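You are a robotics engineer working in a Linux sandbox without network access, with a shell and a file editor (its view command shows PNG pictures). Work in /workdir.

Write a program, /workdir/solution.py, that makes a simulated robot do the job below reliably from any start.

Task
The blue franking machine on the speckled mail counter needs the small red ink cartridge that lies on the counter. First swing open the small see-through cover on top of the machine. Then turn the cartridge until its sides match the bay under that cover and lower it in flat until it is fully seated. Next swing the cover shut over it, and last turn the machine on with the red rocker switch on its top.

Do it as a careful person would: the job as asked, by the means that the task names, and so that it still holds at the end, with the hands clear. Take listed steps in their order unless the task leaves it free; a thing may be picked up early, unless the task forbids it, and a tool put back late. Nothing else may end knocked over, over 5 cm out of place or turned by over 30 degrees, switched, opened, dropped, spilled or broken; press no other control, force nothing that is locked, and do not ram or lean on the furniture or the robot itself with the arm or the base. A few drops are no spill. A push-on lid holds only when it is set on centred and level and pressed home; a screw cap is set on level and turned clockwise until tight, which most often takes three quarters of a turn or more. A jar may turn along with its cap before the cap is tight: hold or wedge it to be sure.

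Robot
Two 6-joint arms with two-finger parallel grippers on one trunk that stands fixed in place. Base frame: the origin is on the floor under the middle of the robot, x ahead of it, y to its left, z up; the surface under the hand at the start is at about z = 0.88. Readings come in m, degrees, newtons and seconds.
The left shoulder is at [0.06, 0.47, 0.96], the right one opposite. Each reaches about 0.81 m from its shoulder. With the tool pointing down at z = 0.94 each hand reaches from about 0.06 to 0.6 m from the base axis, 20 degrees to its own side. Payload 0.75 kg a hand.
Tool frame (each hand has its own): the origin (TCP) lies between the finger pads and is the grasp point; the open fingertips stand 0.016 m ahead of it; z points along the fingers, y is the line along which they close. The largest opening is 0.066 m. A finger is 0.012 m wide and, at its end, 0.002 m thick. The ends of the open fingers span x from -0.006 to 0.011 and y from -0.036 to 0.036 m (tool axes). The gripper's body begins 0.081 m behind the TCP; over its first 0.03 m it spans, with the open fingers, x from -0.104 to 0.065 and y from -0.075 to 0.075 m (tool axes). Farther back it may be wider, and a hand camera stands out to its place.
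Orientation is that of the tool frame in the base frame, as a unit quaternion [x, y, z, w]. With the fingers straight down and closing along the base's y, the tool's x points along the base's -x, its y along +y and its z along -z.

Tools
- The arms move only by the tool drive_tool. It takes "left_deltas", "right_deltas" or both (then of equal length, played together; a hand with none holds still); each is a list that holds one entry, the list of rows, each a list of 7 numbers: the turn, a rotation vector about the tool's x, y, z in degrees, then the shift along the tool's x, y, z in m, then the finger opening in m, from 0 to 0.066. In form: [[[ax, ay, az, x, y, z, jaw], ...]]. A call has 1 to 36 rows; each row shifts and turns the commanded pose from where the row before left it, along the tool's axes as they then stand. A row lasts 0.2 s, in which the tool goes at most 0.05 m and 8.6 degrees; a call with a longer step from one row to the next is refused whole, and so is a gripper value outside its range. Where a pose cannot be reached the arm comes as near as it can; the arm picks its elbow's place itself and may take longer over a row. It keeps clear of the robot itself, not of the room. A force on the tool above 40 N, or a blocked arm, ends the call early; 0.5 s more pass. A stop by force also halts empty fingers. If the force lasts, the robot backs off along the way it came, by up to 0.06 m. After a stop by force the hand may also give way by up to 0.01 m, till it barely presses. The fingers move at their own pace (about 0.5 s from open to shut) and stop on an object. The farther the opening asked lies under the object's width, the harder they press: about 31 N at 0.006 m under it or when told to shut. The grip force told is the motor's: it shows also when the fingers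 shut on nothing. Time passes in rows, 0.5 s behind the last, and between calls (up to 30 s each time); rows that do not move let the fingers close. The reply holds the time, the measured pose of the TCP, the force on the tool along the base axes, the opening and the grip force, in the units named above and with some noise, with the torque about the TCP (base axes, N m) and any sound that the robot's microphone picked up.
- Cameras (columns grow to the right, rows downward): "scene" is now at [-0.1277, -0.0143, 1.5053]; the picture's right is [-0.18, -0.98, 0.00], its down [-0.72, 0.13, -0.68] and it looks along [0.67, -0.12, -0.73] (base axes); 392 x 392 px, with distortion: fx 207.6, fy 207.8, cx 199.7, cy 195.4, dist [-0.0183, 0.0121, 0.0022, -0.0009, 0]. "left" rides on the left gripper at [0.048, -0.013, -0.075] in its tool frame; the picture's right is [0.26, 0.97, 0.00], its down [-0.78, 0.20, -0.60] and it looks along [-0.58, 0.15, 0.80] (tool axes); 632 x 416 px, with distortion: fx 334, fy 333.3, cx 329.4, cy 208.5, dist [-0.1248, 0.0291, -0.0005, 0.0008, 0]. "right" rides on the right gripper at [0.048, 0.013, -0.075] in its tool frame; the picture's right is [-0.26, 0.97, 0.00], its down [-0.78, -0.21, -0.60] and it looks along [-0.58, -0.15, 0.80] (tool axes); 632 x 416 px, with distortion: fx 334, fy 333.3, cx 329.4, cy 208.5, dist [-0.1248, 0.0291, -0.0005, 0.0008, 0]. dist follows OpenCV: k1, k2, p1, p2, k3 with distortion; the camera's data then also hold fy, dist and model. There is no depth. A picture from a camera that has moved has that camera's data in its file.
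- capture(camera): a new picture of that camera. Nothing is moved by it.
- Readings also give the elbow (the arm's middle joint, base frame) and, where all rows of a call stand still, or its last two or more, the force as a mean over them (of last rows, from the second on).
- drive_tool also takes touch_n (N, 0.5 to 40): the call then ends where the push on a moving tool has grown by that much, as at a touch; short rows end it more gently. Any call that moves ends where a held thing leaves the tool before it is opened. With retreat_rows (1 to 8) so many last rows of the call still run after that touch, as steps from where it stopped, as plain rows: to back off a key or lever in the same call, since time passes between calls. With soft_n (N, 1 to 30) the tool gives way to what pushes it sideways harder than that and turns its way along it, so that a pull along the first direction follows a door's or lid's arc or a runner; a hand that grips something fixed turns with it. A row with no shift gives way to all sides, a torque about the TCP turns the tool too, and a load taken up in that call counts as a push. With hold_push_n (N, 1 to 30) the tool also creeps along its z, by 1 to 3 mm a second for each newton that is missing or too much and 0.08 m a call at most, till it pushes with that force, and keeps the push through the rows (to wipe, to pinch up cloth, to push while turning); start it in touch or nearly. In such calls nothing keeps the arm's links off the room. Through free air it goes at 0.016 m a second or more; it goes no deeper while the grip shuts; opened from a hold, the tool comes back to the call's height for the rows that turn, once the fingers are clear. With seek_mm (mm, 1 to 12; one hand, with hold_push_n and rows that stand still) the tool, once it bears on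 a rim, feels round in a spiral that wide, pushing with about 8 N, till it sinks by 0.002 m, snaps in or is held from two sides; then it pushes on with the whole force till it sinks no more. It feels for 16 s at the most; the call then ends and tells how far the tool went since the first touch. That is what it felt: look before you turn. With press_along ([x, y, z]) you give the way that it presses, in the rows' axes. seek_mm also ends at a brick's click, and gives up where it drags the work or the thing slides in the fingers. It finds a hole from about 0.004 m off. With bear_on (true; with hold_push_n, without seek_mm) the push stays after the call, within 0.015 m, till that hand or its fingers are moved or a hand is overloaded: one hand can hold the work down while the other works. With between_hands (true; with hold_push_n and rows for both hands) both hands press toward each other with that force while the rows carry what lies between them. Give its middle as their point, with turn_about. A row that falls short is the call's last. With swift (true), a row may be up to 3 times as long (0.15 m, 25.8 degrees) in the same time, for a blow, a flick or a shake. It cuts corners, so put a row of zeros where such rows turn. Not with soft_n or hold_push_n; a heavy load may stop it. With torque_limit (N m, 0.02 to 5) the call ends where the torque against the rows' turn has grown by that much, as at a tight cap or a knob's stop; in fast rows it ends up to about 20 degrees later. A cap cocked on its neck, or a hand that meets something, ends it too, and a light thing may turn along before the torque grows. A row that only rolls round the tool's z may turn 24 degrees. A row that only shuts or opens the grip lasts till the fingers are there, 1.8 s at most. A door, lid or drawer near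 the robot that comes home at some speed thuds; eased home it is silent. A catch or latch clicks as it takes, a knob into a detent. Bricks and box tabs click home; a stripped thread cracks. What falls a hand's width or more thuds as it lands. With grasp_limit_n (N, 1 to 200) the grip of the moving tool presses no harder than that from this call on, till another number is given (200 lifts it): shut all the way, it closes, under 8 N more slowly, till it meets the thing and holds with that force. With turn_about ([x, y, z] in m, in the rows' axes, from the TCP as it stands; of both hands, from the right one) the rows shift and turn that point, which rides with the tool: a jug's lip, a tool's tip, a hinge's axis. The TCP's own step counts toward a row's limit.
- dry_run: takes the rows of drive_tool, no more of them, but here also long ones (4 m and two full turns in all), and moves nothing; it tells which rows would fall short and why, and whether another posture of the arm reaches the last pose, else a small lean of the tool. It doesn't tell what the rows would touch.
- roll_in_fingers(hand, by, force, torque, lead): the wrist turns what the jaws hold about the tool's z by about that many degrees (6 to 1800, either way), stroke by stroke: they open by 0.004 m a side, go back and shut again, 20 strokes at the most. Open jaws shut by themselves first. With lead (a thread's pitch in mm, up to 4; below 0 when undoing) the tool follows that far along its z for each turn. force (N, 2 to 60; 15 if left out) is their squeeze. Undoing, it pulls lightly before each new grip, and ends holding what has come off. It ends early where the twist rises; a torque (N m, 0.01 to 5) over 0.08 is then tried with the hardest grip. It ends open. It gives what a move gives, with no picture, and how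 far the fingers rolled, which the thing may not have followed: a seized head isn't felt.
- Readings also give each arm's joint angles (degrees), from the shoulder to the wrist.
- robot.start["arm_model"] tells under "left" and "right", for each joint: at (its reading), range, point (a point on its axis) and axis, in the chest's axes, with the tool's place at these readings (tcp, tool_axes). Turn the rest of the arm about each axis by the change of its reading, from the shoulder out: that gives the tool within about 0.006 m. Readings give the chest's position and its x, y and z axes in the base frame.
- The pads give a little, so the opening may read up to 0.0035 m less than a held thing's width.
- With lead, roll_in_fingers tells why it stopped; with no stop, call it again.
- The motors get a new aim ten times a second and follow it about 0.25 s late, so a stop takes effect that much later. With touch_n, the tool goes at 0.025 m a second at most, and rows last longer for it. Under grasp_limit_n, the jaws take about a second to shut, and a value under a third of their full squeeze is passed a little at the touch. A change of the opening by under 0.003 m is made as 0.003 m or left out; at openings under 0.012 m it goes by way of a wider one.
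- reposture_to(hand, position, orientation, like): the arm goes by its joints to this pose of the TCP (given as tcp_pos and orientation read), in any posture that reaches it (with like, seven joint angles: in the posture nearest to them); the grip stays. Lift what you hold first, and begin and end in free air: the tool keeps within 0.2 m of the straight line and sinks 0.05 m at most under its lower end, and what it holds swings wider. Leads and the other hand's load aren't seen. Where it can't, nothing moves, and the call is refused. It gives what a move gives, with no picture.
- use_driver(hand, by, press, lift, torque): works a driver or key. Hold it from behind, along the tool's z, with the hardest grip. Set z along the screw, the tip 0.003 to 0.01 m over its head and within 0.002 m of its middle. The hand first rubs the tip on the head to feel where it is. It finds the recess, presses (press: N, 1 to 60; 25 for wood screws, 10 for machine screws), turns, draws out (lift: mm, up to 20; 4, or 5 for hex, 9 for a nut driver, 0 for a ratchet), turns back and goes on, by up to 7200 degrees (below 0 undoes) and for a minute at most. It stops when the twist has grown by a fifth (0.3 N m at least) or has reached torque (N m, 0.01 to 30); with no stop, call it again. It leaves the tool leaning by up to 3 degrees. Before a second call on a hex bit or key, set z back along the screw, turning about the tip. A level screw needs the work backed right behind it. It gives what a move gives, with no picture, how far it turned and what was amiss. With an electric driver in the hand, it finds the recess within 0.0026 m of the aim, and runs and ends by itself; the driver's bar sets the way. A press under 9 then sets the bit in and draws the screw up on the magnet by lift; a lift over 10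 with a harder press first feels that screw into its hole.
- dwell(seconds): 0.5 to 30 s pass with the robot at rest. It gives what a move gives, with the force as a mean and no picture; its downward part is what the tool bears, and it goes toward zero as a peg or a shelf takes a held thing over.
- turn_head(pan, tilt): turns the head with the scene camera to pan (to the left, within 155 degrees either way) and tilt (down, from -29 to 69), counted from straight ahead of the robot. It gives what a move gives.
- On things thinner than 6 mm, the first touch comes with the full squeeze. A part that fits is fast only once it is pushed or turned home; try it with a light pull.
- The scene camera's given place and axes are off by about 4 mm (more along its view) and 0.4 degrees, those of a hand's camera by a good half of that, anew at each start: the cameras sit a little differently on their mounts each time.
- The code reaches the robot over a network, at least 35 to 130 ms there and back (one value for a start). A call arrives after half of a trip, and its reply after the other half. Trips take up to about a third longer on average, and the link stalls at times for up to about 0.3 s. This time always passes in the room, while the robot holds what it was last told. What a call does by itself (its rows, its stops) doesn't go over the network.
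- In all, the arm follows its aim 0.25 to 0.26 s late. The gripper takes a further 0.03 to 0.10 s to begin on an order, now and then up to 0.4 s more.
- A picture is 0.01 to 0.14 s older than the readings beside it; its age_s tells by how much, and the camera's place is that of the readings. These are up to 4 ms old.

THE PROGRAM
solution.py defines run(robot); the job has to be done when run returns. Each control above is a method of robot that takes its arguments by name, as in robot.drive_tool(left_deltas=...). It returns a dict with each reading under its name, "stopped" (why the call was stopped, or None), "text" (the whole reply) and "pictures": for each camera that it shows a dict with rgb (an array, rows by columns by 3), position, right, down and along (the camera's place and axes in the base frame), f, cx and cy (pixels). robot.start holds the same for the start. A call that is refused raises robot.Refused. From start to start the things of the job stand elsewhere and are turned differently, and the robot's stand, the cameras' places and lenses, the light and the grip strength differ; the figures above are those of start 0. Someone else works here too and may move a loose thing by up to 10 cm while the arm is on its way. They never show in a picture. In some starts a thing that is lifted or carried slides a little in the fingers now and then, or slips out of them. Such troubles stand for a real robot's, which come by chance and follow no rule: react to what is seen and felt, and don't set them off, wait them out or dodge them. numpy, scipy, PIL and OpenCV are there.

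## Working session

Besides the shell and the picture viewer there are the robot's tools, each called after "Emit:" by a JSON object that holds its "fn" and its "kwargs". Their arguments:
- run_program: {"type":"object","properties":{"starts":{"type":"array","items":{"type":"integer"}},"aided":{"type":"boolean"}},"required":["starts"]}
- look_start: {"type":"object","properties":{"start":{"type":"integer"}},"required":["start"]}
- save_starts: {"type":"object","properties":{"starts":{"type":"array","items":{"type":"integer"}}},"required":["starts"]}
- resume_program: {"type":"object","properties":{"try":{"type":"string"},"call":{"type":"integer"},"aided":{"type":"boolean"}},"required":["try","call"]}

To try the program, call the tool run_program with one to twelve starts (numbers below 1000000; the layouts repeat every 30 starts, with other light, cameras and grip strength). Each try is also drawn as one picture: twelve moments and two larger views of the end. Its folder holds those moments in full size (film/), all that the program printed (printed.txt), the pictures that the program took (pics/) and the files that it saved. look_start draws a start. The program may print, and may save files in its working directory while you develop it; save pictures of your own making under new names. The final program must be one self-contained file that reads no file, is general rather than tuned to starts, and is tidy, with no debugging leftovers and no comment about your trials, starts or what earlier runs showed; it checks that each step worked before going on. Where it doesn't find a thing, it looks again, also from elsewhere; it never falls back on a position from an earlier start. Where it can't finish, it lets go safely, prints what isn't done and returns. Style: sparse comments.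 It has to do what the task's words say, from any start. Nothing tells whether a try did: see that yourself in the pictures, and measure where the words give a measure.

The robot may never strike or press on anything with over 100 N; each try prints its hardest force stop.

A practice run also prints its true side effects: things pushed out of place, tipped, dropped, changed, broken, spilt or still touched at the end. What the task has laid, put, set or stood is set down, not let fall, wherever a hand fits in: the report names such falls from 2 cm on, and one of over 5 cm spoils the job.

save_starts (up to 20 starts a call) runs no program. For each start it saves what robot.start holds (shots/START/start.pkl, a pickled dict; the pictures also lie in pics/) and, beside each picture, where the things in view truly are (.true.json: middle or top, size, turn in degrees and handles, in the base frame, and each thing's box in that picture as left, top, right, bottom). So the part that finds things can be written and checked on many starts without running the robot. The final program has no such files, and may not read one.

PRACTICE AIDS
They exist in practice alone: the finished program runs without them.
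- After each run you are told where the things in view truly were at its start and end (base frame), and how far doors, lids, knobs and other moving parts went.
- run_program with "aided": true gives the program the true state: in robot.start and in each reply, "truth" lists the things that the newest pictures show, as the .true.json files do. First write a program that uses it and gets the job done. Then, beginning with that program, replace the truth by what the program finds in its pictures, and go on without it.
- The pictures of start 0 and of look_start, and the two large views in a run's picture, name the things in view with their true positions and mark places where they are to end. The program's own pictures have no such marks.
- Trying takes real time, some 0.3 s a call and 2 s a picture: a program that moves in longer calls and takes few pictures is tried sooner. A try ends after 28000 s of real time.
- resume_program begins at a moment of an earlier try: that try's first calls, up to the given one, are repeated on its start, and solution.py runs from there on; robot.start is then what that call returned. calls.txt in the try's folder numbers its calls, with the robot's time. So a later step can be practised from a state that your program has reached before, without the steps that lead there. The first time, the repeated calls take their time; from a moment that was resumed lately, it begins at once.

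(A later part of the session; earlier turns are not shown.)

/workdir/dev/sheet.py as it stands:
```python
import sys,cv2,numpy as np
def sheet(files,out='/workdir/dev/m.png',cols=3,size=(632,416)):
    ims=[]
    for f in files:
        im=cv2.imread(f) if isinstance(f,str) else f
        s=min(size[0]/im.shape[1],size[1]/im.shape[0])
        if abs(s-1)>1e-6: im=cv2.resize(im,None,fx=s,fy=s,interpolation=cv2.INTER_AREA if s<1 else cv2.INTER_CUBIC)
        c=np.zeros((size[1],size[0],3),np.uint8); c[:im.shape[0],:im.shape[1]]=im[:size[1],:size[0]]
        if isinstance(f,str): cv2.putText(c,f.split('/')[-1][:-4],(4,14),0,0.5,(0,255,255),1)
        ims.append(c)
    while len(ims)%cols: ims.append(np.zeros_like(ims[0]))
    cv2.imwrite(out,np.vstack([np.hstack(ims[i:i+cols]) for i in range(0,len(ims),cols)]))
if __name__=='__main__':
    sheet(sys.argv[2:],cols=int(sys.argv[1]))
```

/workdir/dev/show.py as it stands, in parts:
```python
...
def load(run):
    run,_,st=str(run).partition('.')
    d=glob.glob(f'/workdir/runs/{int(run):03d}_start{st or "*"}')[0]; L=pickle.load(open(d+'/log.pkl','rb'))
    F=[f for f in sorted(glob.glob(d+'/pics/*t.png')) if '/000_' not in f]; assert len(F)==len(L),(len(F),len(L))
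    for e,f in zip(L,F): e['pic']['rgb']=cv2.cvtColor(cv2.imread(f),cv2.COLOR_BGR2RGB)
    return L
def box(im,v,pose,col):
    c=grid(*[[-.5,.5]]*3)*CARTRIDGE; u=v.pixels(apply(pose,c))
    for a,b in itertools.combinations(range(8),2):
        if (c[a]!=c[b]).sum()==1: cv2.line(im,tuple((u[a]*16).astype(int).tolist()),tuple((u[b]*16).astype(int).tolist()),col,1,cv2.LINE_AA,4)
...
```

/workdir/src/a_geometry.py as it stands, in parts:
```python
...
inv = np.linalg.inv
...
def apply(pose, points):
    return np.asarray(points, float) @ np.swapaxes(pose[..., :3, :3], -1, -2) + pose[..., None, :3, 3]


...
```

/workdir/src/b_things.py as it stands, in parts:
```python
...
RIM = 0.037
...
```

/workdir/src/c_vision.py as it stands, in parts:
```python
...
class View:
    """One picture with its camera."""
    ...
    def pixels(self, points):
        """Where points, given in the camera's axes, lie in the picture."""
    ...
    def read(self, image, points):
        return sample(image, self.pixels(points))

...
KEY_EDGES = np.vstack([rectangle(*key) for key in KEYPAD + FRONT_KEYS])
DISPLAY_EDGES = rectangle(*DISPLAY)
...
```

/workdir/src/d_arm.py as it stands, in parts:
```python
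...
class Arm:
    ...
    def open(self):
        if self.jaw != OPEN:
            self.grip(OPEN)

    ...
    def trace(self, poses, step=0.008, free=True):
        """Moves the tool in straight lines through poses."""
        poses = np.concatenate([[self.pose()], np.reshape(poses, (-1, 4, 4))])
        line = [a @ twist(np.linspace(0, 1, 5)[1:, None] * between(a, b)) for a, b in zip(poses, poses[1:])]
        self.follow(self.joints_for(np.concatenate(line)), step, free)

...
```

Emit:
{"fn": "run_program", "kwargs": {"starts": [25,13,29,21,16,0], "aided": true}}

```text
start 25: the program ran to its end; ended at 151 s after 91 calls; force stops 0; side effects: none; picture: runs/011_start25/film.png
truly, at the start (base frame, m): franker ink cartridge middle [0.435, 0.0, 0.896], turned -39.0 degrees; franker ink bay top [0.656, -0.23, 1.019], turned -90.0 degrees; franking machine power switch middle [0.67, -0.1, 1.018], turned to -12.0 degrees (shut -12.0, open 12.0); tax notice middle [0.5, -0.5, 0.88], its own corners [[0.357, -0.397, 0.881], [0.364, -0.613, 0.881], [0.643, -0.603, 0.88], [0.636, -0.388, 0.88]], 100% lying open; franking machine refill key middle [0.544, -0.27, 0.991], slid to -0.0 (shut 0.0, open 0.002); franking machine priority key middle [0.544, -0.22, 0.991], slid to -0.0 (shut 0.0, open 0.002); franking machine large key middle [0.544, -0.175, 0.991], slid to -0.0 (shut 0.0, open 0.002); franking machine letter key middle [0.544, -0.13, 0.991], slid to -0.0 (shut 0.0, open 0.002)
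truly, at the end (base frame, m): franker ink cover middle [0.652, -0.23, 1.058], turned to -0.0 degrees (shut 0.0, open 100.0); franker ink cartridge middle [0.654, -0.229, 1.036], turned -91.0 degrees; franker ink bay top [0.655, -0.23, 1.019], turned -90.0 degrees; franking machine power switch middle [0.67, -0.1, 1.018], turned to -12.0 degrees (shut -12.0, open 12.0); tax notice middle [0.5, -0.5, 0.88], its own corners [[0.357, -0.397, 0.881], [0.364, -0.613, 0.881], [0.643, -0.603, 0.88], [0.636, -0.388, 0.88]], 100% lying open; franking machine refill key middle [0.544, -0.27, 0.991], slid to -0.0 (shut 0.0, open 0.002); franking machine priority key middle [0.544, -0.22, 0.991], slid to -0.0 (shut 0.0, open 0.002); franking machine large key middle [0.544, -0.175, 0.991], slid to -0.0 (shut 0.0, open 0.002)
truly, parts that move: franking machine power switch turns from -12 (shut) to 12 (open) degrees: -12 at the start, -12 to -12 on the way, -12 at the end; franking machine refill key slides from 0 (shut) to 2 (open) mm: -0 at the start, -0 to -0 on the way, -0 at the end; franking machine priority key slides from 0 (shut) to 2 (open) mm: -0 at the start, -0 to -0 on the way, -0 at the end; franking machine large key slides from 0 (shut) to 2 (open) mm: -0 at the start, -0 to -0 on the way, -0 at the end; franking machine letter key slides from 0 (shut) to 2 (open) mm: -0 at the start, -0 to -0 on the way, -0 at the end; second mail drawer slides from 0 (shut) to 390 (open) mm: 0 at the start, 0 to 0 on the way, 0 at the end; franker ink cover turns from 0 (shut) to 100 (open) degrees: -0 at the start, -0 to 100 on the way, -0 at the end; franking machine nine key slides from 0 (shut) to 2 (open) mm: -0 at the start, -0 to -0 on the way, -0 at the end
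 79  127 ## TROUBLE the machine is not where it was @ align<switch_on
 84  134 ## TROUBLE the machine is not where it was @ align<switch_on
 89  142 ## TROUBLE the machine is not where it was @ align<switch_on
Not done: switch the machine on (the machine is not where it was).

start 13: the program ran to its end; ended at 275 s after 154 calls; force stops 0; side effects: none; picture: runs/011_start13/film.png
truly, at the start (base frame, m): franker ink cover middle [0.602, -0.03, 1.058], turned to -0.0 degrees (shut 0.0, open 100.0); franker ink cartridge middle [0.355, 0.144, 0.896], turned 33.0 degrees; franker ink bay top [0.606, -0.03, 1.019], turned -90.0 degrees; outgoing post tray middle [0.43, -0.61, 0.905], turned -90.0 degrees; annual accounts middle [0.58, -0.61, 0.998], turned -90.0 degrees; tax notice middle [0.45, -0.3, 0.88], its own corners [[0.307, -0.197, 0.881], [0.315, -0.413, 0.881], [0.593, -0.403, 0.88], [0.586, -0.187, 0.88]], 100% lying open; audit report middle [0.622, -0.61, 0.998], turned -90.0 degrees; report cooling rack middle [0.61, -0.61, 0.935], turned -90.0 degrees
truly, at the end (base frame, m): franker ink cover middle [0.602, -0.03, 1.058], turned to -0.0 degrees (shut 0.0, open 100.0); franker ink cartridge middle [0.605, -0.03, 1.036], turned 92.0 degrees; franker ink bay top [0.606, -0.03, 1.019], turned -90.0 degrees; franking machine power switch middle [0.621, 0.1, 1.018], turned to 12.0 degrees (shut -12.0, open 12.0); outgoing post tray middle [0.43, -0.61, 0.905], turned -90.0 degrees; annual accounts middle [0.58, -0.61, 0.998], turned -90.0 degrees; tax notice middle [0.45, -0.3, 0.88], its own corners [[0.307, -0.197, 0.881], [0.315, -0.413, 0.881], [0.593, -0.403, 0.88], [0.586, -0.187, 0.88]], 100% lying open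; audit report middle [0.622, -0.61, 0.998], turned -90.0 degrees; report cooling rack middle [0.61, -0.61, 0.935], turned -90.0 degrees
truly, parts that move: franker ink cover turns from 0 (shut) to 100 (open) degrees: -0 at the start, -0 to 100 on the way, -0 at the end; franking machine priority key slides from 0 (shut) to 2 (open) mm: -0 at the start, -0 to -0 on the way, -0 at the end; franking machine refill key slides from 0 (shut) to 2 (open) mm: -0 at the start, -0 to -0 on the way, -0 at the end; franking machine large key slides from 0 (shut) to 2 (open) mm: -0 at the start, -0 to -0 on the way, -0 at the end; franking machine letter key slides from 0 (shut) to 2 (open) mm: -0 at the start, -0 to -0 on the way, -0 at the end; second mail drawer slides from 0 (shut) to 390 (open) mm: 0 at the start, 0 to 0 on the way, 0 at the end; franking machine power switch turns from -12 (shut) to 12 (open) degrees: -12 at the start, -12 to 12 on the way, 12 at the end; franking machine nine key slides from 0 (shut) to 2 (open) mm: -0 at the start, -0 to -0 on the way, -0 at the end
 80  142 ## TROUBLE the cartridge catches on the bay @ insert<load_cartridge

start 29: the program ran to its end; ended at 183 s after 95 calls; force stops 0; side effects: none; picture: runs/011_start29/film.png
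truly, at the start (base frame, m): franker ink cartridge middle [0.34, 0.148, 0.896], turned 95.0 degrees; franker ink bay top [0.606, -0.03, 1.019], turned -90.0 degrees; outgoing post tray middle [0.43, -0.61, 0.905], turned -90.0 degrees; annual accounts middle [0.58, -0.61, 0.998], turned -90.0 degrees; tax notice middle [0.45, -0.3, 0.88], its own corners [[0.307, -0.197, 0.881], [0.315, -0.413, 0.881], [0.593, -0.403, 0.88], [0.586, -0.187, 0.88]], 100% lying open; audit report middle [0.622, -0.61, 0.998], turned -90.0 degrees; report cooling rack middle [0.61, -0.61, 0.935], turned -90.0 degrees
truly, at the end (base frame, m): franker ink cover middle [0.602, -0.03, 1.058], turned to -0.0 degrees (shut 0.0, open 100.0); franker ink cartridge middle [0.604, -0.031, 1.036], turned -89.0 degrees; franker ink bay top [0.605, -0.03, 1.019], turned -90.0 degrees; franking machine power switch middle [0.621, 0.1, 1.018], turned to 12.0 degrees (shut -12.0, open 12.0); outgoing post tray middle [0.43, -0.61, 0.905], turned -90.0 degrees; annual accounts middle [0.58, -0.61, 0.998], turned -90.0 degrees; tax notice middle [0.45, -0.3, 0.88], its own corners [[0.307, -0.197, 0.881], [0.315, -0.413, 0.881], [0.593, -0.403, 0.88], [0.586, -0.187, 0.88]], 100% lying open; audit report middle [0.622, -0.61, 0.998], turned -90.0 degrees; report cooling rack middle [0.61, -0.61, 0.935], turned -90.0 degrees
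truly, parts that move: franking machine priority key slides from 0 (shut) to 2 (open) mm: -0 at the start, -0 to -0 on the way, -0 at the end; franking machine large key slides from 0 (shut) to 2 (open) mm: -0 at the start, -0 to -0 on the way, -0 at the end; franking machine refill key slides from 0 (shut) to 2 (open) mm: -0 at the start, -0 to -0 on the way, -0 at the end; franking machine letter key slides from 0 (shut) to 2 (open) mm: -0 at the start, -0 to -0 on the way, -0 at the end; second mail drawer slides from 0 (shut) to 390 (open) mm: 0 at the start, 0 to 0 on the way, 0 at the end; franker ink cover turns from 0 (shut) to 100 (open) degrees: -0 at the start, -0 to 100 on the way, -0 at the end; franking machine power switch turns from -12 (shut) to 12 (open) degrees: -12 at the start, -12 to 12 on the way, 12 at the end; franking machine zero key slides from 0 (shut) to 2 (open) mm: -0 at the start, -0 to -0 on the way, -0 at the end

start 21: the program ran to its end; ended at 163 s after 90 calls; force stops 0; side effects: none; picture: runs/011_start21/film.png
truly, at the start (base frame, m): franker ink cover middle [0.652, -0.28, 1.058], turned to -0.0 degrees (shut 0.0, open 100.0); franker ink cartridge middle [0.397, 0.113, 0.896], turned 92.0 degrees; franker ink bay top [0.656, -0.28, 1.019], turned -90.0 degrees; franking machine refill key middle [0.544, -0.32, 0.991], slid to -0.0 (shut 0.0, open 0.002); tax notice middle [0.5, -0.55, 0.88], its own corners [[0.357, -0.447, 0.881], [0.365, -0.663, 0.881], [0.643, -0.653, 0.88], [0.636, -0.437, 0.88]], 100% lying open; franking machine priority key middle [0.544, -0.27, 0.991], slid to -0.0 (shut 0.0, open 0.002); franking machine large key middle [0.544, -0.225, 0.991], slid to -0.0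 (shut 0.0, open 0.002); franking machine letter key middle [0.544, -0.18, 0.991], slid to -0.0 (shut 0.0, open 0.002)
truly, at the end (base frame, m): franker ink cover middle [0.652, -0.28, 1.058], turned to -0.0 degrees (shut 0.0, open 100.0); franker ink cartridge middle [0.654, -0.28, 1.036], turned 90.0 degrees; franker ink bay top [0.656, -0.28, 1.019], turned -90.0 degrees; franking machine refill key middle [0.544, -0.32, 0.991], slid to -0.0 (shut 0.0, open 0.002); tax notice middle [0.5, -0.55, 0.88], its own corners [[0.357, -0.447, 0.881], [0.365, -0.663, 0.881], [0.643, -0.653, 0.88], [0.636, -0.437, 0.88]], 100% lying open; franking machine priority key middle [0.544, -0.27, 0.991], slid to -0.0 (shut 0.0, open 0.002); franking machine large key middle [0.544, -0.225, 0.991], slid to -0.0 (shut 0.0, open 0.002); franking machine letter key middle [0.544, -0.18, 0.991], slid to -0.0 (shut 0.0, open 0.002)
truly, parts that move: franker ink cover turns from 0 (shut) to 100 (open) degrees: -0 at the start, -0 to 100 on the way, -0 at the end; franking machine refill key slides from 0 (shut) to 2 (open) mm: -0 at the start, -0 to -0 on the way, -0 at the end; franking machine priority key slides from 0 (shut) to 2 (open) mm: -0 at the start, -0 to -0 on the way, -0 at the end; franking machine large key slides from 0 (shut) to 2 (open) mm: -0 at the start, -0 to -0 on the way, -0 at the end; franking machine letter key slides from 0 (shut) to 2 (open) mm: -0 at the start, -0 to -0 on the way, -0 at the end; second mail drawer slides from 0 (shut) to 390 (open) mm: 0 at the start, 0 to 0 on the way, 0 at the end; franking machine power switch turns from -12 (shut) to 12 (open) degrees: -12 at the start, -12 to -12 on the way, -12 at the end; franking machine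 zero key slides from 0 (shut) to 2 (open) mm: -0 at the start, -0 to -0 on the way, -0 at the end
 78  139 ## TROUBLE the machine is not where it was @ align<switch_on
 83  146 ## TROUBLE the machine is not where it was @ align<switch_on
 88  154 ## TROUBLE the machine is not where it was @ align<switch_on
Not done: switch the machine on (the machine is not where it was).

start 16: the program ran to its end; ended at 121 s after 73 calls; force stops 0; side effects: none; picture: runs/011_start16/film.png
truly, at the start (base frame, m): franker ink cover middle [0.552, 0.02, 1.058], turned to -0.0 degrees (shut 0.0, open 100.0); franker ink cartridge middle [0.323, 0.267, 0.896], turned 123.0 degrees; franker ink bay top [0.556, 0.02, 1.019], turned -90.0 degrees; outgoing post tray middle [0.38, -0.56, 0.905], turned -90.0 degrees; annual accounts middle [0.53, -0.56, 0.998], turned -90.0 degrees; audit report middle [0.572, -0.56, 0.998], turned -90.0 degrees; report cooling rack middle [0.56, -0.56, 0.935], turned -90.0 degrees; tax notice middle [0.4, -0.25, 0.88], its own corners [[0.257, -0.147, 0.881], [0.264, -0.363, 0.881], [0.543, -0.353, 0.88], [0.536, -0.138, 0.88]], 100% lying open; franking machine letter key middle [0.444, 0.12, 0.991], slid to -0.0 (shut 0.0, open 0.002); first mail drawer middle [0.452, 0.425, 0.737], slid to 0.0 (shut 0.0, open 0.39)
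truly, at the end (base frame, m): franker ink cover middle [0.551, 0.02, 1.058], turned to -0.0 degrees (shut 0.0, open 100.0); franker ink cartridge middle [0.555, 0.018, 1.036], turned 90.0 degrees; franker ink bay top [0.555, 0.02, 1.019], turned -90.0 degrees; franking machine power switch middle [0.571, 0.15, 1.018], turned to 12.0 degrees (shut -12.0, open 12.0); outgoing post tray middle [0.38, -0.56, 0.905], turned -90.0 degrees; annual accounts middle [0.53, -0.56, 0.998], turned -90.0 degrees; audit report middle [0.572, -0.56, 0.998], turned -90.0 degrees; report cooling rack middle [0.56, -0.56, 0.935], turned -90.0 degrees; tax notice middle [0.4, -0.25, 0.88], its own corners [[0.257, -0.147, 0.881], [0.264, -0.363, 0.881], [0.543, -0.353, 0.88], [0.536, -0.138, 0.88]], 100% lying open; franking machine letter key middle [0.444, 0.12, 0.991], slid to -0.0 (shut 0.0, open 0.002)
truly, parts that move: franker ink cover turns from 0 (shut) to 100 (open) degrees: -0 at the start, -0 to 100 on the way, -0 at the end; franking machine letter key slides from 0 (shut) to 2 (open) mm: -0 at the start, -0 to -0 on the way, -0 at the end; first mail drawer slides from 0 (shut) to 390 (open) mm: 0 at the start, 0 to 0 on the way, 0 at the end; franking machine priority key slides from 0 (shut) to 2 (open) mm: -0 at the start, -0 to -0 on the way, -0 at the end; franking machine large key slides from 0 (shut) to 2 (open) mm: -0 at the start, -0 to -0 on the way, -0 at the end; franking machine refill key slides from 0 (shut) to 2 (open) mm: -0 at the start, -0 to -0 on the way, -0 at the end; second mail drawer slides from 0 (shut) to 390 (open) mm: 0 at the start, 0 to 0 on the way, 0 at the end; franking machine power switch turns from -12 (shut) to 12 (open) degrees: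 -12 at the start, -12 to 12 on the way, 12 at the end

start 0: the program ran to its end; ended at 177 s after 99 calls; force stops 0; side effects: none; picture: runs/011_start0/film.png
truly, at the start (base frame, m): franker ink cover middle [0.602, -0.23, 1.058], turned to -0.0 degrees (shut 0.0, open 100.0); franker ink cartridge middle [0.385, 0.145, 0.896], turned -24.0 degrees; franker ink bay top [0.606, -0.23, 1.019], turned -90.0 degrees; tax notice middle [0.45, -0.5, 0.88], its own corners [[0.307, -0.397, 0.881], [0.315, -0.613, 0.881], [0.593, -0.603, 0.88], [0.586, -0.387, 0.88]], 100% lying open; franking machine refill key middle [0.494, -0.27, 0.991], slid to -0.0 (shut 0.0, open 0.002); franking machine priority key middle [0.494, -0.22, 0.991], slid to -0.0 (shut 0.0, open 0.002); franking machine large key middle [0.494, -0.175, 0.991], slid to -0.0 (shut 0.0, open 0.002); franking machine letter key middle [0.494, -0.13, 0.991], slid to -0.0 (shut 0.0, open 0.002); outgoing post tray middle [0.43, -0.81, 0.905], turned -90.0 degrees
truly, at the end (base frame, m): franker ink cover middle [0.602, -0.23, 1.058], turned to -0.0 degrees (shut 0.0, open 100.0); franker ink cartridge middle [0.608, -0.229, 1.036], turned -91.0 degrees; franker ink bay top [0.606, -0.23, 1.019], turned -90.0 degrees; tax notice middle [0.45, -0.5, 0.88], its own corners [[0.307, -0.397, 0.881], [0.315, -0.613, 0.881], [0.593, -0.603, 0.88], [0.586, -0.387, 0.88]], 100% lying open; franking machine refill key middle [0.494, -0.27, 0.991], slid to -0.0 (shut 0.0, open 0.002); franking machine priority key middle [0.494, -0.22, 0.991], slid to -0.0 (shut 0.0, open 0.002); franking machine large key middle [0.494, -0.175, 0.991], slid to -0.0 (shut 0.0, open 0.002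); franking machine letter key middle [0.494, -0.13, 0.991], slid to -0.0 (shut 0.0, open 0.002)
truly, parts that move: franker ink cover turns from 0 (shut) to 100 (open) degrees: -0 at the start, -0 to 100 on the way, -0 at the end; franking machine refill key slides from 0 (shut) to 2 (open) mm: -0 at the start, -0 to -0 on the way, -0 at the end; franking machine priority key slides from 0 (shut) to 2 (open) mm: -0 at the start, -0 to -0 on the way, -0 at the end; franking machine large key slides from 0 (shut) to 2 (open) mm: -0 at the start, -0 to -0 on the way, -0 at the end; franking machine letter key slides from 0 (shut) to 2 (open) mm: -0 at the start, -0 to -0 on the way, -0 at the end; second mail drawer slides from 0 (shut) to 390 (open) mm: 0 at the start, 0 to 0 on the way, 0 at the end; franking machine power switch turns from -12 (shut) to 12 (open) degrees: -12 at the start, -12 to 12 on the way, 12 at the end; franking machine zero key slides from 0 (shut) to 2 (open) mm: -0 at the start, -0 to -0 on the way, -0 at the end
 83  147 ## TROUBLE the machine is not where it was @ align<switch_on
 88  154 ## TROUBLE the machine is not where it was @ align<switch_on
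```

```bash
cd /workdir; for s in 25 21 0; do grep -n "STANCE the switch" -A6 runs/011_start$s/trace.txt | cut -c1-150 | head -24; done; grep -n "catches" -B32 -A12 runs/011_start13/trace.txt | cut -c1-190
```

```text
70: 77  124 STANCE the switch right pitch 57 head 37 cam top roll -30 bend 28
71- 79  127 M[19] 39 sur 0.3 [-0.1  0.3  0.1] [-1.  -0.8 -1.8] cov None sw -12.0 align<switch_on
72- 79  127 ## TROUBLE the machine is not where it was @ align<switch_on
73- 80  129    trace miss [ 3.3 -1.4 -4.8] [-0.7 -0.2 -0.4] F [24.2, 15.8, 6.2] [0.21, -0.19, 0.01] bend 45 recover
74- 82  132 M[20] 263 sur 0.0 [ 0.1  0.  -0. ] [0.2 0.2 0.3] cov -0.0 sw -12.0 visit_machine<stance
75: 82  132 STANCE the switch right pitch 57 head 37 cam top roll -30 bend 28
76- 84  134 M[21] 38 sur 0.3 [-0.2  0.4  0. ] [-1.3 -1.1 -2.1] cov None sw -12.0 align<switch_on
77- 84  134 ## TROUBLE the machine is not where it was @ align<switch_on
78- 85  137    trace miss [ 2.5 -1.6 -5.3] [-0.5 -0.1 -0.1] F [16.1, 11.6, 2.5] [0.34, -0.21, 0.06] bend 46 recover
79- 87  140 M[22] 240 sur 0.0 [-0.2 -0.  -0.1] [-0.4 -0.3 -0.3] cov -0.0 sw -12.0 visit_machine<stance
80: 87  140 STANCE the switch right pitch 55 head 30 cam top roll -15 bend 24
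81- 89  142 M[23] 42 sur 0.3 [-0.1  0.2  0. ] [-1.2 -1.  -1.5] cov None sw -12.0 align<switch_on
82- 89  142 ## TROUBLE the machine is not where it was @ align<switch_on
83- 90  144    trace miss [ 2.2  0.6 -6.2] [-0.3 -0.5 -0.3] F [22.7, 17.8, 5.0] [0.17, -0.34, 0.07] bend 42 recover
72: 76  136 STANCE the switch right pitch 50 head 20 cam top roll 0 bend 32
73- 78  139 M[19] 58 sur 0.1 [-0.1 -0.1  0. ] [ 0.5 -0.4  1.4] cov None sw -12.0 align<switch_on
74- 78  139 ## TROUBLE the machine is not where it was @ align<switch_on
75- 79  142    trace miss [ 2.   1.2 -6.5] [ 0.4 -0.2 -0.1] F [20.6, 13.5, 3.4] [0.21, -0.34, 0.08] bend 46 recover
76- 81  144 M[20] 258 sur 0.0 [ 0.1 -0.1 -0.1] [ 0.2 -0.5  0.2] cov -0.0 sw -12.0 visit_machine<stance
77: 81  144 STANCE the switch right pitch 50 head 20 cam top roll 0 bend 32
78- 83  146 M[21] 58 sur 0.1 [-0.  -0.1  0.1] [0.4 0.4 1.4] cov None sw -12.0 align<switch_on
79- 83  146 ## TROUBLE the machine is not where it was @ align<switch_on
80- 84  149    trace miss [ 0.9  0.7 -3.8] [ 0.5 -0.3 -0.2] F [22.4, 14.9, 6.1] [0.12, -0.18, 0.04] bend 46 recover
81- 86  151 M[22] 258 sur 0.0 [0. 0. 0.] [-0.1  0.3  0.1] cov -0.0 sw -12.0 visit_machine<stance
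82: 86  151 STANCE the switch right pitch 50 head 20 cam top roll 0 bend 32
83- 88  154 M[23] 58 sur 0.2 [-0.2 -0.   0.1] [ 0.4 -0.   1.5] cov None sw -12.0 align<switch_on
84- 88  154 ## TROUBLE the machine is not where it was @ align<switch_on
85- 89  156    trace miss [ 1.3  0.7 -5.5] [ 0.4 -0.4 -0.3] F [20.3, 14.5, 5.4] [0.17, -0.3, 0.11] bend 46 recover
74: 81  144 STANCE the switch right pitch 48 head 25 cam top roll 0 bend 41
75- 83  147 M[19] 65 sur 0.1 [ 0.1 -0.1  0.1] [ 1.2 -0.   0.5] cov -0.0 sw -12.0 align<switch_on
76- 83  147 ## TROUBLE the machine is not where it was @ align<switch_on
77- 84  149    trace miss [ 0.7  0.3 -5.4] [-0.3 -0.7 -0.2] F [0.9, -0.1, -7.2] [0.14, -0.25, 0.06] bend 50 recover
78- 86  151 M[20] 262 sur 0.0 [-0.1 -0.   0. ] [0.  0.  0.4] cov -0.0 sw -12.0 visit_machine<stance
79: 86  151 STANCE the switch right pitch 48 head 25 cam top roll 0 bend 41
80- 88  154 M[21] 68 sur 0.1 [0.1 0.  0. ] [ 0.7 -0.1  0.1] cov -0.0 sw -12.0 align<switch_on
81- 88  154 ## TROUBLE the machine is not where it was @ align<switch_on
82- 89  156    trace miss [ 0.1  0.8 -5. ] [ 0.  -0.8 -0.1] F [1.6, 0.3, -8.0] [0.24, -0.19, 0.11] bend 49 recover
83- 91  158 M[22] 233 sur 0.0 [-0.2  0.  -0. ] [ 0.1 -0.1 -0. ] cov -0.0 sw -12.0 visit_machine<stance
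84: 91  158 STANCE the switch right pitch 45 head 25 cam top roll 0 bend 36
85- 93  161 M[23] 72 sur 0.2 [ 0.1  0.1 -0. ] [ 0.5 -0.2  0.2] cov -0.0 sw -12.0 align<switch_on
86- 95  165 .. heard: click
87- 95  165    trace miss [ 2.3 -1.9  0.6] [-1.   0.1 -0.4] F [20.2, 16.7, 6.6] [-0.19, 0.22, -0.04] bend 39 press
88- 98  170 M[24] 262 sur 0.1 [ 0.2 -0.1  0.1] [-0.6  0.6 -0.3] cov -0.0 sw 12.0 visit_machine<switch_on
89- 98  170    display_is_on True
53- 53  102    hold True tip [-4.4 -0.8  3.9] pitch 67 head 1 cam top w 0.0468
54- 54  104    trace miss [-0.9  0.8 -5.1] [-0.5 -0.5 -0.2] F [-6.2, -7.1, 0.7] [-0.16, 0.17, -0.3] bend 24 settle
55- 55  105    trace miss [-0.2  2.4 -2.2] [ 0.1 -0.1 -0.2] F [1.4, 2.8, -6.9] [0.06, -0.14, 0.19] bend 23 settle
56- 56  106    trace miss [-0.5  0.9 -8.4] [-0.2 -0.5 -0.3] F [21.6, 30.7, 5.1] [-0.03, 0.25, -0.27] bend 26 settle
57- 57  107    trace miss [-0.3 -1.5  5.7] [-0.2  0.3  0.3] F [-9.7, -12.9, -8.3] [0.08, -0.27, 0.27] bend 23 settle
58- 58  109    trace miss [-1.5  0.3 -6.4] [-0.2 -0.4 -0.3] F [-14.0, -19.7, -4.7] [-0.13, -0.07, -0.17] bend 25 settle
59- 59  111    trace miss [-1.9 -1.  13.7] [0.3 1.1 0.1] F [15.7, 24.9, 9.2] [-0.23, 0.26, -0.36] bend 31 lower
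60- 60  113    trace miss [-0.9 -1.  18.7] [ 0.4  2.  -0.3] F [-1.4, 0.2, 13.0] [-0.26, 0.2, -0.19] bend 32 lower
61- 61  115    trace miss [-0.3 -1.  23.9] [ 0.6  2.5 -0.2] F [7.2, 12.6, 18.9] [-0.35, 0.21, -0.29] bend 33 lower
62- 62  117    trace miss [-0.  -0.8 -0.6] [-0.   0.1  0.1] F [-18.7, -26.0, -8.0] [0.04, -0.25, 0.3] bend 25 insert
63- 63  117 B[14] 47 sur 0.8 [-0.1  0.2 -0.1] [-0.2 -0.2  0.4]
64- 63  117 C[14] 0.73 sur 0.4 [-0.6  4.1  0.1] [-0.6 -0.2  0.1] check_hold<insert
65- 63  117    hold True tip [-4.  -0.7  3.6] pitch 71 head 1 cam top w 0.0468
66- 64  119    trace miss [-1.5  1.1 -8. ] [-0.1 -0.8 -0.5] F [15.4, 21.2, 0.1] [-0.06, 0.21, -0.32] bend 31 settle
67- 65  120    trace miss [-1.4  2.4  0.4] [ 0.2  0.1 -0.2] F [-3.4, -2.8, -8.7] [-0.07, -0.12, -0.03] bend 29 settle
68- 66  121    trace miss [-1.1  1.5 -6.9] [ 0.  -0.4 -0.2] F [20.1, 28.8, 2.6] [-0.08, 0.09, -0.25] bend 32 settle
69- 67  123    trace miss [-0.8  0.2  1.5] [-0.1 -0.  -0.1] F [-2.7, -5.2, -8.6] [0.06, -0.23, 0.32] bend 30 settle
70- 68  123    trace miss [-0.3 -1.4  0.3] [-0.3  0.1  0.4] F [8.1, 11.7, 5.1] [-0.06, 0.25, -0.35] bend 31 settle
71- 69  126    trace miss [ 0.1  0.3 11.8] [ 0.1  2.  -0.6] F [14.8, 19.4, 15.9] [-0.15, 0.22, -0.33] bend 35 lower
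72- 70  127    trace miss [-0.4  1.3 -0.2] [ 0.   0.3 -0.2] F [-18.1, -24.6, -5.8] [0.05, -0.2, 0.33] bend 30 insert
73- 71  127 B[15] 49 sur 0.3 [-0.3  0.1  0.1] [-0.4 -0.1 -0.4]
74- 71  127 C[15] 0.80 sur 0.0 [0.1 1.8 0.1] [-0.2 -0.1 -0. ] check_hold<insert
75- 71  127    hold True tip [-3.9 -0.6  3.5] pitch 73 head 1 cam top w 0.0468
76- 72  128    trace miss [-0.9  0.5 -7.4] [-0.4 -0.5 -0.3] F [21.0, 28.3, 2.5] [-0.06, 0.18, -0.36] bend 33 settle
77- 73  130    trace miss [-0.5  1.8 -1.7] [ 0.1  0.  -0.3] F [-1.3, -2.3, -9.4] [-0.01, -0.15, 0.14] bend 31 settle
78- 74  131    trace miss [-0.6  0.9 -7.5] [ 0.  -0.3 -0.2] F [18.7, 26.4, 1.9] [-0.03, 0.2, -0.3] bend 33 settle
79- 75  132    trace miss [-0.  -1.  -1.7] [-0.3  0.  -0.1] F [-4.0, -5.6, -8.6] [0.08, -0.17, 0.33] bend 32 settle
80- 76  133    trace miss [-1.2  2.2  0.9] [ 0.2  0.1 -0.1] F [-17.2, -25.1, -6.3] [-0.02, -0.17, 0.3] bend 31 settle
81- 77  136    trace miss [-1.5  1.2 12.6] [ 0.4  2.  -0.2] F [13.9, 22.6, 11.0] [-0.16, 0.2, -0.31] bend 37 lower
82- 78  138    trace miss [-1.1  1.1 18.2] [ 0.5  2.2 -0.3] F [2.0, 5.1, 12.4] [-0.37, -0.12, -0.33] bend 37 lower
83- 79  140    trace miss [-0.7  1.2 23.6] [ 0.7  2.6 -0.3] F [0.7, 3.1, 13.5] [-0.36, -0.13, -0.26] bend 38 lower
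84- 80  142    trace miss [ 0.3  0.8 -0.5] [-0.1  0.3 -0. ] F [-18.1, -26.0, -5.9] [0.02, -0.18, 0.32] bend 32 insert
85: 80  142 ## TROUBLE the cartridge catches on the bay @ insert<load_cartridge
86- 81  144 SET [368.6  50.  896.5] up 1.0 pitch 73 head 1 cam top [ 80.   49.9  69.7 -84.3  70.8 -62.7]
87- 83  149 C[16] 0.80 sur 0.2 [0.2 2.3 0.3] [ 0.2  0.3 -0.3] check_hold<set_down
88- 83  149    hold True tip [-4.2 -0.9  3.6] pitch 75 head 1 cam top w 0.0468
89- 85  153    trace miss [-0.1  0.4  1.8] [ 0.1  0.1 -0.2] F [-2.1, -4.9, 4.8] [-0.06, -0.01, -0.28] bend 58 set_down
90- 86  155    trace miss [0.7 2.3 7.7] [0.6 0.8 0.2] F [-4.0, -19.5, 7.1] [-0.05, 0.01, 0.06] bend 58 set_down
91- 87  155    trace miss [ 0.   0.3 -0. ] [0. 0. 0.] F [-2.1, -8.5, 4.2] [-0.08, -0.19, -0.22] bend 58 set_down
92- 89  159    set off [ 0.8  2.8 -2. ]
93- 92  166 C[17] 0.97 sur 1.5 [-3.  -2.7  4.5] [1.5 3.5 6.9] survey<locate_cartridge
94- 92  166 C[17] 0.66 sur 0.6 [-0.9  2.1 -0. ] [ 3.  -0.9  4.9] survey<locate_cartridge
95- 92  166 C[17] 0.96 sur 4.8 [-0.8 -0.8 -0.1] [ 0.1  0.4 -4.9] survey<locate_cartridge
96- 92  166    cart right [371.1  50.9 896.4] yaw 89.2 up 1.00 true [0.368, 0.057, 0.896] 92.0
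97- 92  166 PICK right pitch 70 head -1 cam top span 0.048 [ 79.4  50.9  65.8 -78.4  70.8 -68.4]
```

```bash
cd /workdir; sed -n 40,53p runs/011_start13/trace.txt | cut -c1-170;  sed -n 97,128p runs/011_start13/trace.txt | cut -c1-170; grep -n "check_hold<insert" -B3 -A9 runs/011_start29/trace.txt | cut -c1-170; cat > dev/t19.py <<'P'
from show import *
ims=[]
for a in sys.argv[2:]:
    if ':' in a: r,a=a.split(':'); L=load(r)
    e=L[int(a)]; im=cv2.cvtColor(e['pic']['rgb'],cv2.COLOR_RGB2BGR); v=View(e['pic'])
    for f in e['fits']:
        if f[0]=='cart': box(im,v,f[3],(0,255,0))
        else:
            for u in v.pixels(apply(f[3],np.vstack([KEY_EDGES,DISPLAY_EDGES])[:,0])): cv2.circle(im,tuple(np.round(u).astype(int).tolist()),1,(0,255,0),-1)
            u=v.pixels(apply(f[3],[(-.023,-.027,RIM),(.023,-.027,RIM),(.023,.027,RIM),(-.023,.027,RIM)]))
            cv2.polylines(im,[(u*16).astype(np.int32)],True,(0,255,255),1,cv2.LINE_AA,4)
    cv2.putText(im,f"{a} {e['tag'][:40]}",(4,16),0,0.55,(0,255,255),2); ims.append(im)
sheet(ims,cols=int(sys.argv[1]),size=(632,416))
P
rm dev/m.png; python3 dev/t19.py 3 11.13:12 13 14 15 11.25:19 11.21:19
```

```text
 42   87    cart right [363.9  41.3 896.4] yaw -86.5 up 1.00 true [0.364, 0.049, 0.896] 96.0
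 43   91    trace miss [-1.2  0.5 -0.3] [ 0.3 -0.2  0.1] F [-4.1, -15.8, 4.5] [-0.02, 0.06, -0.19] bend 65 settle
 45   94    width 0.0468
 47   97 M[10] 129 sur 8.5 [ 0.5  1.1 -0.5] [-4.6 -1.7  0.5] cov 100.0 sw -12.0 align<insert
 48   98    trace miss [ 0.3  0.4 -6. ] [-0.4 -0.2 -0.4] F [15.4, 25.8, 3.2] [0.03, -0.19, 0.34] bend 43 align
 49   98 M[11] 144 sur 1.6 [-0.   0.4  0. ] [-0.   0.3 -0.3] cov 100.0 sw -12.0 align<insert
 50   99    trace miss [-0.7  0.7 -2.3] [ 0.1 -0.3 -0.3] F [0.9, 4.3, -6.9] [-0.07, 0.2, -0.39] bend 43 align
 51   99 M[12] 140 sur 1.1 [-0.   0.3 -0. ] [ 0.  -0.4 -0.2] cov 100.0 sw -12.0 align<insert
 51   99 C[12] 0.91 sur 0.8 [-0.4 -0.2 -0.6] [1.2 0.5 2.9] check_hold<insert
 51   99    hold True tip [-4.1 -0.6  3.6] pitch 67 head 1 cam top w 0.0468
 52  102    trace miss [-1.5  0.5  0.7] [ 0.1 -0.   0.1] F [-19.5, -26.8, -8.7] [0.09, -0.22, 0.27] bend 24 insert
 53  102 B[13] 47 sur 3.2 [-0.   0.1  0.1] [0.7 1.2 2.7]
 53  102 C[13] 0.83 sur 0.2 [-0.4 -0.  -0.3] [ 0.2  0.2 -0.3] check_hold<insert
 53  102    hold True tip [-4.4 -0.8  3.9] pitch 67 head 1 cam top w 0.0468
 92  166 PICK right pitch 70 head -1 cam top span 0.048 [ 79.4  50.9  65.8 -78.4  70.8 -68.4]
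 95  176 C[18] 0.99 sur 1.2 [-4.7 -1.9 -3.5] [-3.  -0.7  5.4] pick<load_cartridge
 95  176 C[18] 0.71 sur 1.3 [-0.6  0.5 -3.6] [-4.6 -4.8 -5.2] pick<load_cartridge
 95  176 C[18] 0.97 sur 3.5 [ 0.5 -2.1 -0.2] [-0.3 -0.   7.5] pick<load_cartridge
 95  176    cart right [367.4  50.2 896.5] yaw 90.7 up 1.00 true [0.368, 0.057, 0.896] 92.0
 97  177 C[19] 1.00 sur 1.2 [-4.6 -2.3 -0.9] [-3.7 -0.3  5.9] pick<load_cartridge
 97  177 C[19] 0.71 sur 1.6 [-3.3 -4.7 -4.1] [-3.9 -5.3 -3.4] pick<load_cartridge
 97  177 C[19] 0.91 sur 0.7 [ 0.  -0.2 -0.1] [-0.3 -0.  -0.5] pick<load_cartridge
 97  177    cart right [367.2  49.5 896.3] yaw 90.7 up 1.00 true [0.368, 0.057, 0.896] 92.0
 98  181    trace miss [-1.1  3.6  1.8] [0.5 0.4 0.4] F [-4.6, -20.3, 3.8] [-0.12, -0.02, -0.39] bend 57 settle
 99  182    trace miss [-1.9 -0.2 -1.4] [ 0.3 -0.2  0.1] F [2.9, 23.4, -7.9] [-0.15, -0.23, -0.23] bend 59 settle
100  182    trace miss [-2.1 -0.   1.3] [ 0.2 -0.   0.5] F [-3.2, -20.8, 3.9] [0.08, 0.06, 0.36] bend 58 settle
101  183    trace miss [-1.9  0.9  1.1] [0.2 0.  0.5] F [-3.8, -21.3, 4.4] [0.09, 0.05, 0.21] bend 57 settle
103  186    width 0.0468
105  190 M[20] 124 sur 6.6 [ 0.4  0.8 -0.1] [-3.2 -2.1  1.2] cov 100.0 sw -12.0 align<insert
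106  191    trace miss [-1.6  1.   4.5] [ 0.3  0.1 -0.1] F [0.6, 2.5, -7.6] [0.03, -0.12, 0.24] bend 45 align
107  191 M[21] 127 sur 1.6 [0.2 0.3 0. ] [-0.1  0.6 -0.6] cov 100.0 sw -12.0 align<insert
108  192    trace miss [ 0.4 -0.1 -5.1] [-0.2 -0.3  0.1] F [1.4, 3.4, 5.1] [-0.01, 0.17, -0.12] bend 45 align
109  192 M[22] 132 sur 2.0 [ 0.1  0.1 -0. ] [ 0.2 -0.3  1.1] cov 100.0 sw -12.0 align<insert
110  193    trace miss [ 0.9 -0.6 -0.4] [ 0.  -0.1 -0.1] F [0.2, -0.9, -8.0] [0.07, 0.01, 0.32] bend 45 align
110  193 C[22] 0.96 sur 0.5 [-0.5 -0.1 -0.5] [-0.4  0.4  2. ] check_hold<insert
110  193    hold True tip [-2.6 -0.4  4.5] pitch 70 head 1 cam top w 0.0468
111  196    trace miss [ 0.4 -2.2  0.1] [-0.2  0.2 -0.2] F [-19.2, -25.5, -7.8] [0.04, -0.21, 0.31] bend 27 insert
112  196 B[23] 49 sur 1.9 [-0.2  0.1  0. ] [0.8 0.2 1.6]
112  196 C[23] 0.90 sur 0.0 [-0.   0.1  0.1] [ 0.1  0.  -0.2] check_hold<insert
112  196    hold True tip [-2.7 -0.4  4.8] pitch 70 head 1 cam top w 0.0468
113  197    trace miss [ 0.7 -1.9 -0.3] [-0.3  0.  -0.1] F [-15.8, -21.7, -5.5] [0.1, -0.09, 0.27] bend 27 settle
114  198    trace miss [ 1.4 -2.8  0.4] [-0.4  0.2  0.1] F [-18.0, -25.9, -7.1] [0.05, -0.16, 0.31] bend 26 settle
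115  199    trace miss [ 1.  -2.1  0.4] [-0.4  0.1  0. ] F [-18.6, -27.4, -7.6] [0.06, -0.23, 0.3] bend 26 settle
116  201    trace miss [ 1.6 -1.8  0.8] [-0.4  0.6 -0.5] F [18.5, 26.7, 2.6] [-0.07, 0.23, -0.37] bend 32 lower
118  206    trace miss [ 1.1 -1.5 -0.2] [-0.3  0.2 -0.6] F [18.9, 25.4, 3.0] [0.15, 0.08, 0.33] bend 38 insert
121  209 M[24] 264 sur 1.1 [ 0.4  0.7 -0.5] [-2.6 -0.2 -3.4] cov 100.0 sw -12.0 visit_machine<stance
49- 50  102 M[12] 144 sur 1.4 [-0.   0.3 -0. ] [ 0.1 -0.1  0.1] cov 100.0 sw -12.0 align<insert
50- 51  103    trace miss [-0.5  0.4 -2.5] [ 0.  -0.3 -0.2] F [1.7, 4.7, -6.6] [-0.11, -0.1, -0.13] bend 42 align
51- 52  103 M[13] 143 sur 0.8 [-0.   0.2 -0. ] [-0.1 -0.2 -0.1] cov 100.0 sw -12.0 align<insert
52: 52  103 C[13] 0.84 sur 0.6 [-0.4  0.2  0.1] [-0.2  0.6  2.3] check_hold<insert
53- 52  103    hold True tip [-2.8 -0.7  4.2] pitch 68 head 0 cam top w 0.0467
54- 53  106    trace miss [-0.6  0.9 -4.8] [ 0.1 -0.4 -0.4] F [-20.5, -25.8, -8.1] [0.08, -0.25, 0.24] bend 20 insert
55- 54  106 B[14] 48 sur 3.3 [-0.1  0.1  0.2] [1.2 1.4 2.7]
56: 54  106 C[14] 0.69 sur 0.4 [-0.7  0.1 -0.6] [ 0.1  0.1 -0.2] check_hold<insert
57- 54  106    hold True tip [-2.9 -0.8  4.4] pitch 68 head 1 cam top w 0.0467
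58- 55  107    trace miss [ 1.1 -0.4 -5.5] [-0.3 -0.4 -0.4] F [22.2, 29.9, 5.0] [-0.16, 0.21, -0.31] bend 21 settle
59- 56  109    trace miss [-0.1  0.4 -0.4] [-0.1 -0.4  0. ] F [8.1, 9.9, -2.6] [-0.15, 0.08, -0.29] bend 20 settle
60- 57  111    trace miss [ 0.2 -1.4  7. ] [-0.3  0.3  0.6] F [13.2, 18.8, 4.8] [-0.11, 0.25, -0.32] bend 27 lower
61- 58  113    trace miss [ 0.3 -0.8  1.8] [-0.1  0.3  0.1] F [-1.2, -1.7, -5.4] [-0.02, -0.17, 0.18] bend 30 lower
62- 60  117    trace miss [ 0.2  1.4 -1.8] [ 0.1 -0.1 -0.2] F [16.5, 22.2, 1.8] [0.18, -0.03, 0.39] bend 36 insert
63- 63  120 M[15] 264 sur 0.8 [ 0.3  0.6 -0.3] [-2.5 -1.1 -3. ] cov 100.0 sw -12.0 visit_machine<stance
64- 63  120 STANCE the bay right pitch 60 head 20 cam top roll 0 bend 46
65- 65  122 M[16] 188 sur 0.6 [ 0.   0.2 -0.1] [-0.1 -0.9  0.5] cov 100.0 sw -12.0 align<look_into_bay/workdir/dev/t19.py:11: RuntimeWarning: invalid value encountered in cast
  cv2.polylines(im,[(u*16).astype(np.int32)],True,(0,255,255),1,cv2.LINE_AA,4)
```

View /workdir/dev/m.png

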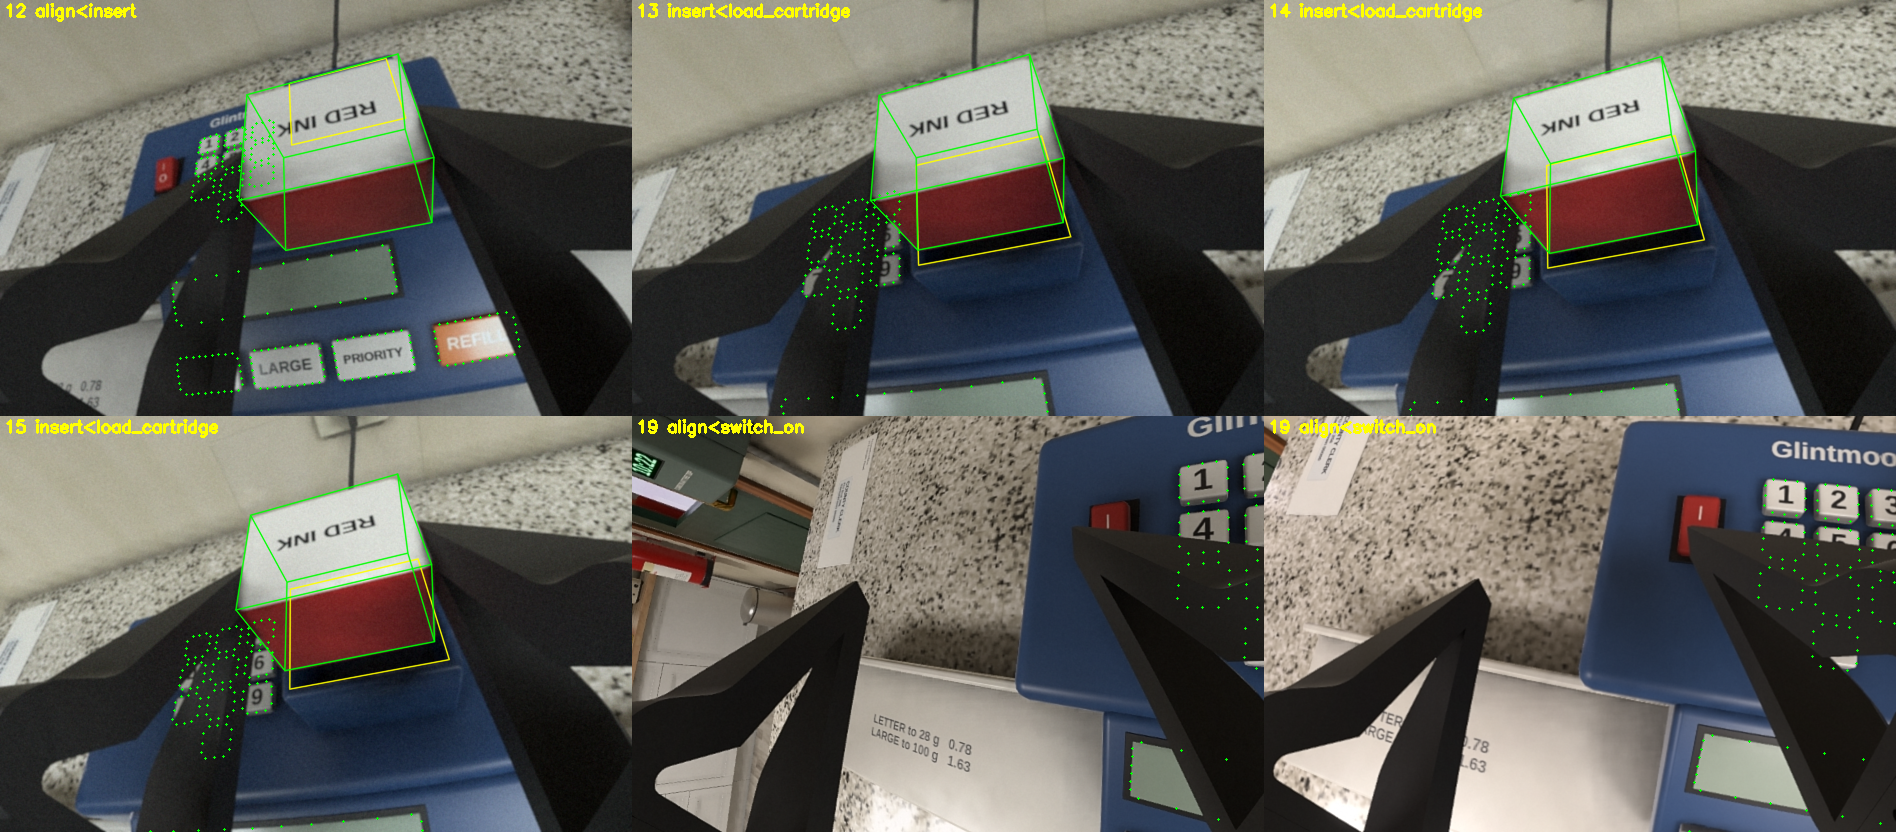

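```bash
cd /workdir/dev; cat > t20.py <<'P'
from show import *
np.set_printoptions(precision=1,suppress=True,linewidth=200)
for name in sys.argv[1:]:
    L=load(name); r,s=name.split('.')
    T=open(f'/workdir/runs/{int(r):03d}_start{s}/trace.txt').read().split('\n')
    low=[l for l in T if l.endswith(' lower')]; hold=[l for l in T if 'hold True' in l]; B=[l for l in T if ' B[' in l]
    for e in L:
        if len(e['fits'])==2 and 'look_into_bay' in e['tag']:
            c=inv(e['fits'][0][3])@e['fits'][1][3]; t={t['name']:t for t in e['truth']}
            tc=t.get('franker ink cartridge'); tb=t.get('franker ink bay')
            print(name,'fit',c[:3,3]*1e3,'true',tc and tc['centre'],tb and (tb.get('centre') or tb.get('top')),'|',low[-1][22:42],'|',hold[-1][22:52],B[-1][9:])
P
python3 t20.py 11.25 11.13 11.29 11.21 11.16 11.0
```

```text
11.25 fit [ 0.4  1.9 15.4] true [0.654, -0.229, 1.036] [0.656, -0.23, 1.019] |  [ 0.1 -0.6 -0.9] [- | tip [-3.3 -1.   3.8] pitch 50  B[12] 81 sur 3.6 [-0.1  0.5  0.1] [-0.1  0.9  0.2]
11.13 fit [ 4.   2.  11.8] true [0.605, -0.03, 1.036] [0.606, -0.03, 1.019] |  [ 1.6 -1.8  0.8] [- | tip [-2.7 -0.4  4.8] pitch 70  B[23] 49 sur 1.9 [-0.2  0.1  0. ] [0.8 0.2 1.6]
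11.29 fit [ 0.9  0.1 14.3] true [0.604, -0.031, 1.036] [0.606, -0.03, 1.019] |  [ 0.3 -0.8  1.8] [- | tip [-2.9 -0.8  4.4] pitch 68  B[14] 48 sur 3.3 [-0.1  0.1  0.2] [1.2 1.4 2.7]
11.21 fit [ 0.2  0.8 15.7] true [0.654, -0.28, 1.036] [0.656, -0.28, 1.019] |  [-1.5  0.5  1.5] [  | tip [-3.2 -1.1  8.1] pitch 55  B[12] 74 sur 4.1 [-0.3  0.5  0.2] [0.7 0.9 0.2]
11.16 fit [ 0.8 -2.  15.5] true [0.555, 0.018, 1.036] [0.555, 0.02, 1.019] |  [ 1.1 -1.7 -3. ] [- | tip [-3.5  0.9  2.3] pitch 60  B[8] 51 sur 2.7 [-0.3  0.4  0.1] [0.8 0.4 0.9]
11.0 fit [ 3.7  1.6 15.7] true [0.608, -0.229, 1.036] [0.606, -0.23, 1.019] |  [ 0.1 -0.4 -1.4] [- | tip [-2.2 -0.9  0.5] pitch 50  B[12] 81 sur 2.7 [-0.1  0.4  0.1] [0.1 0.3 1. ]
```

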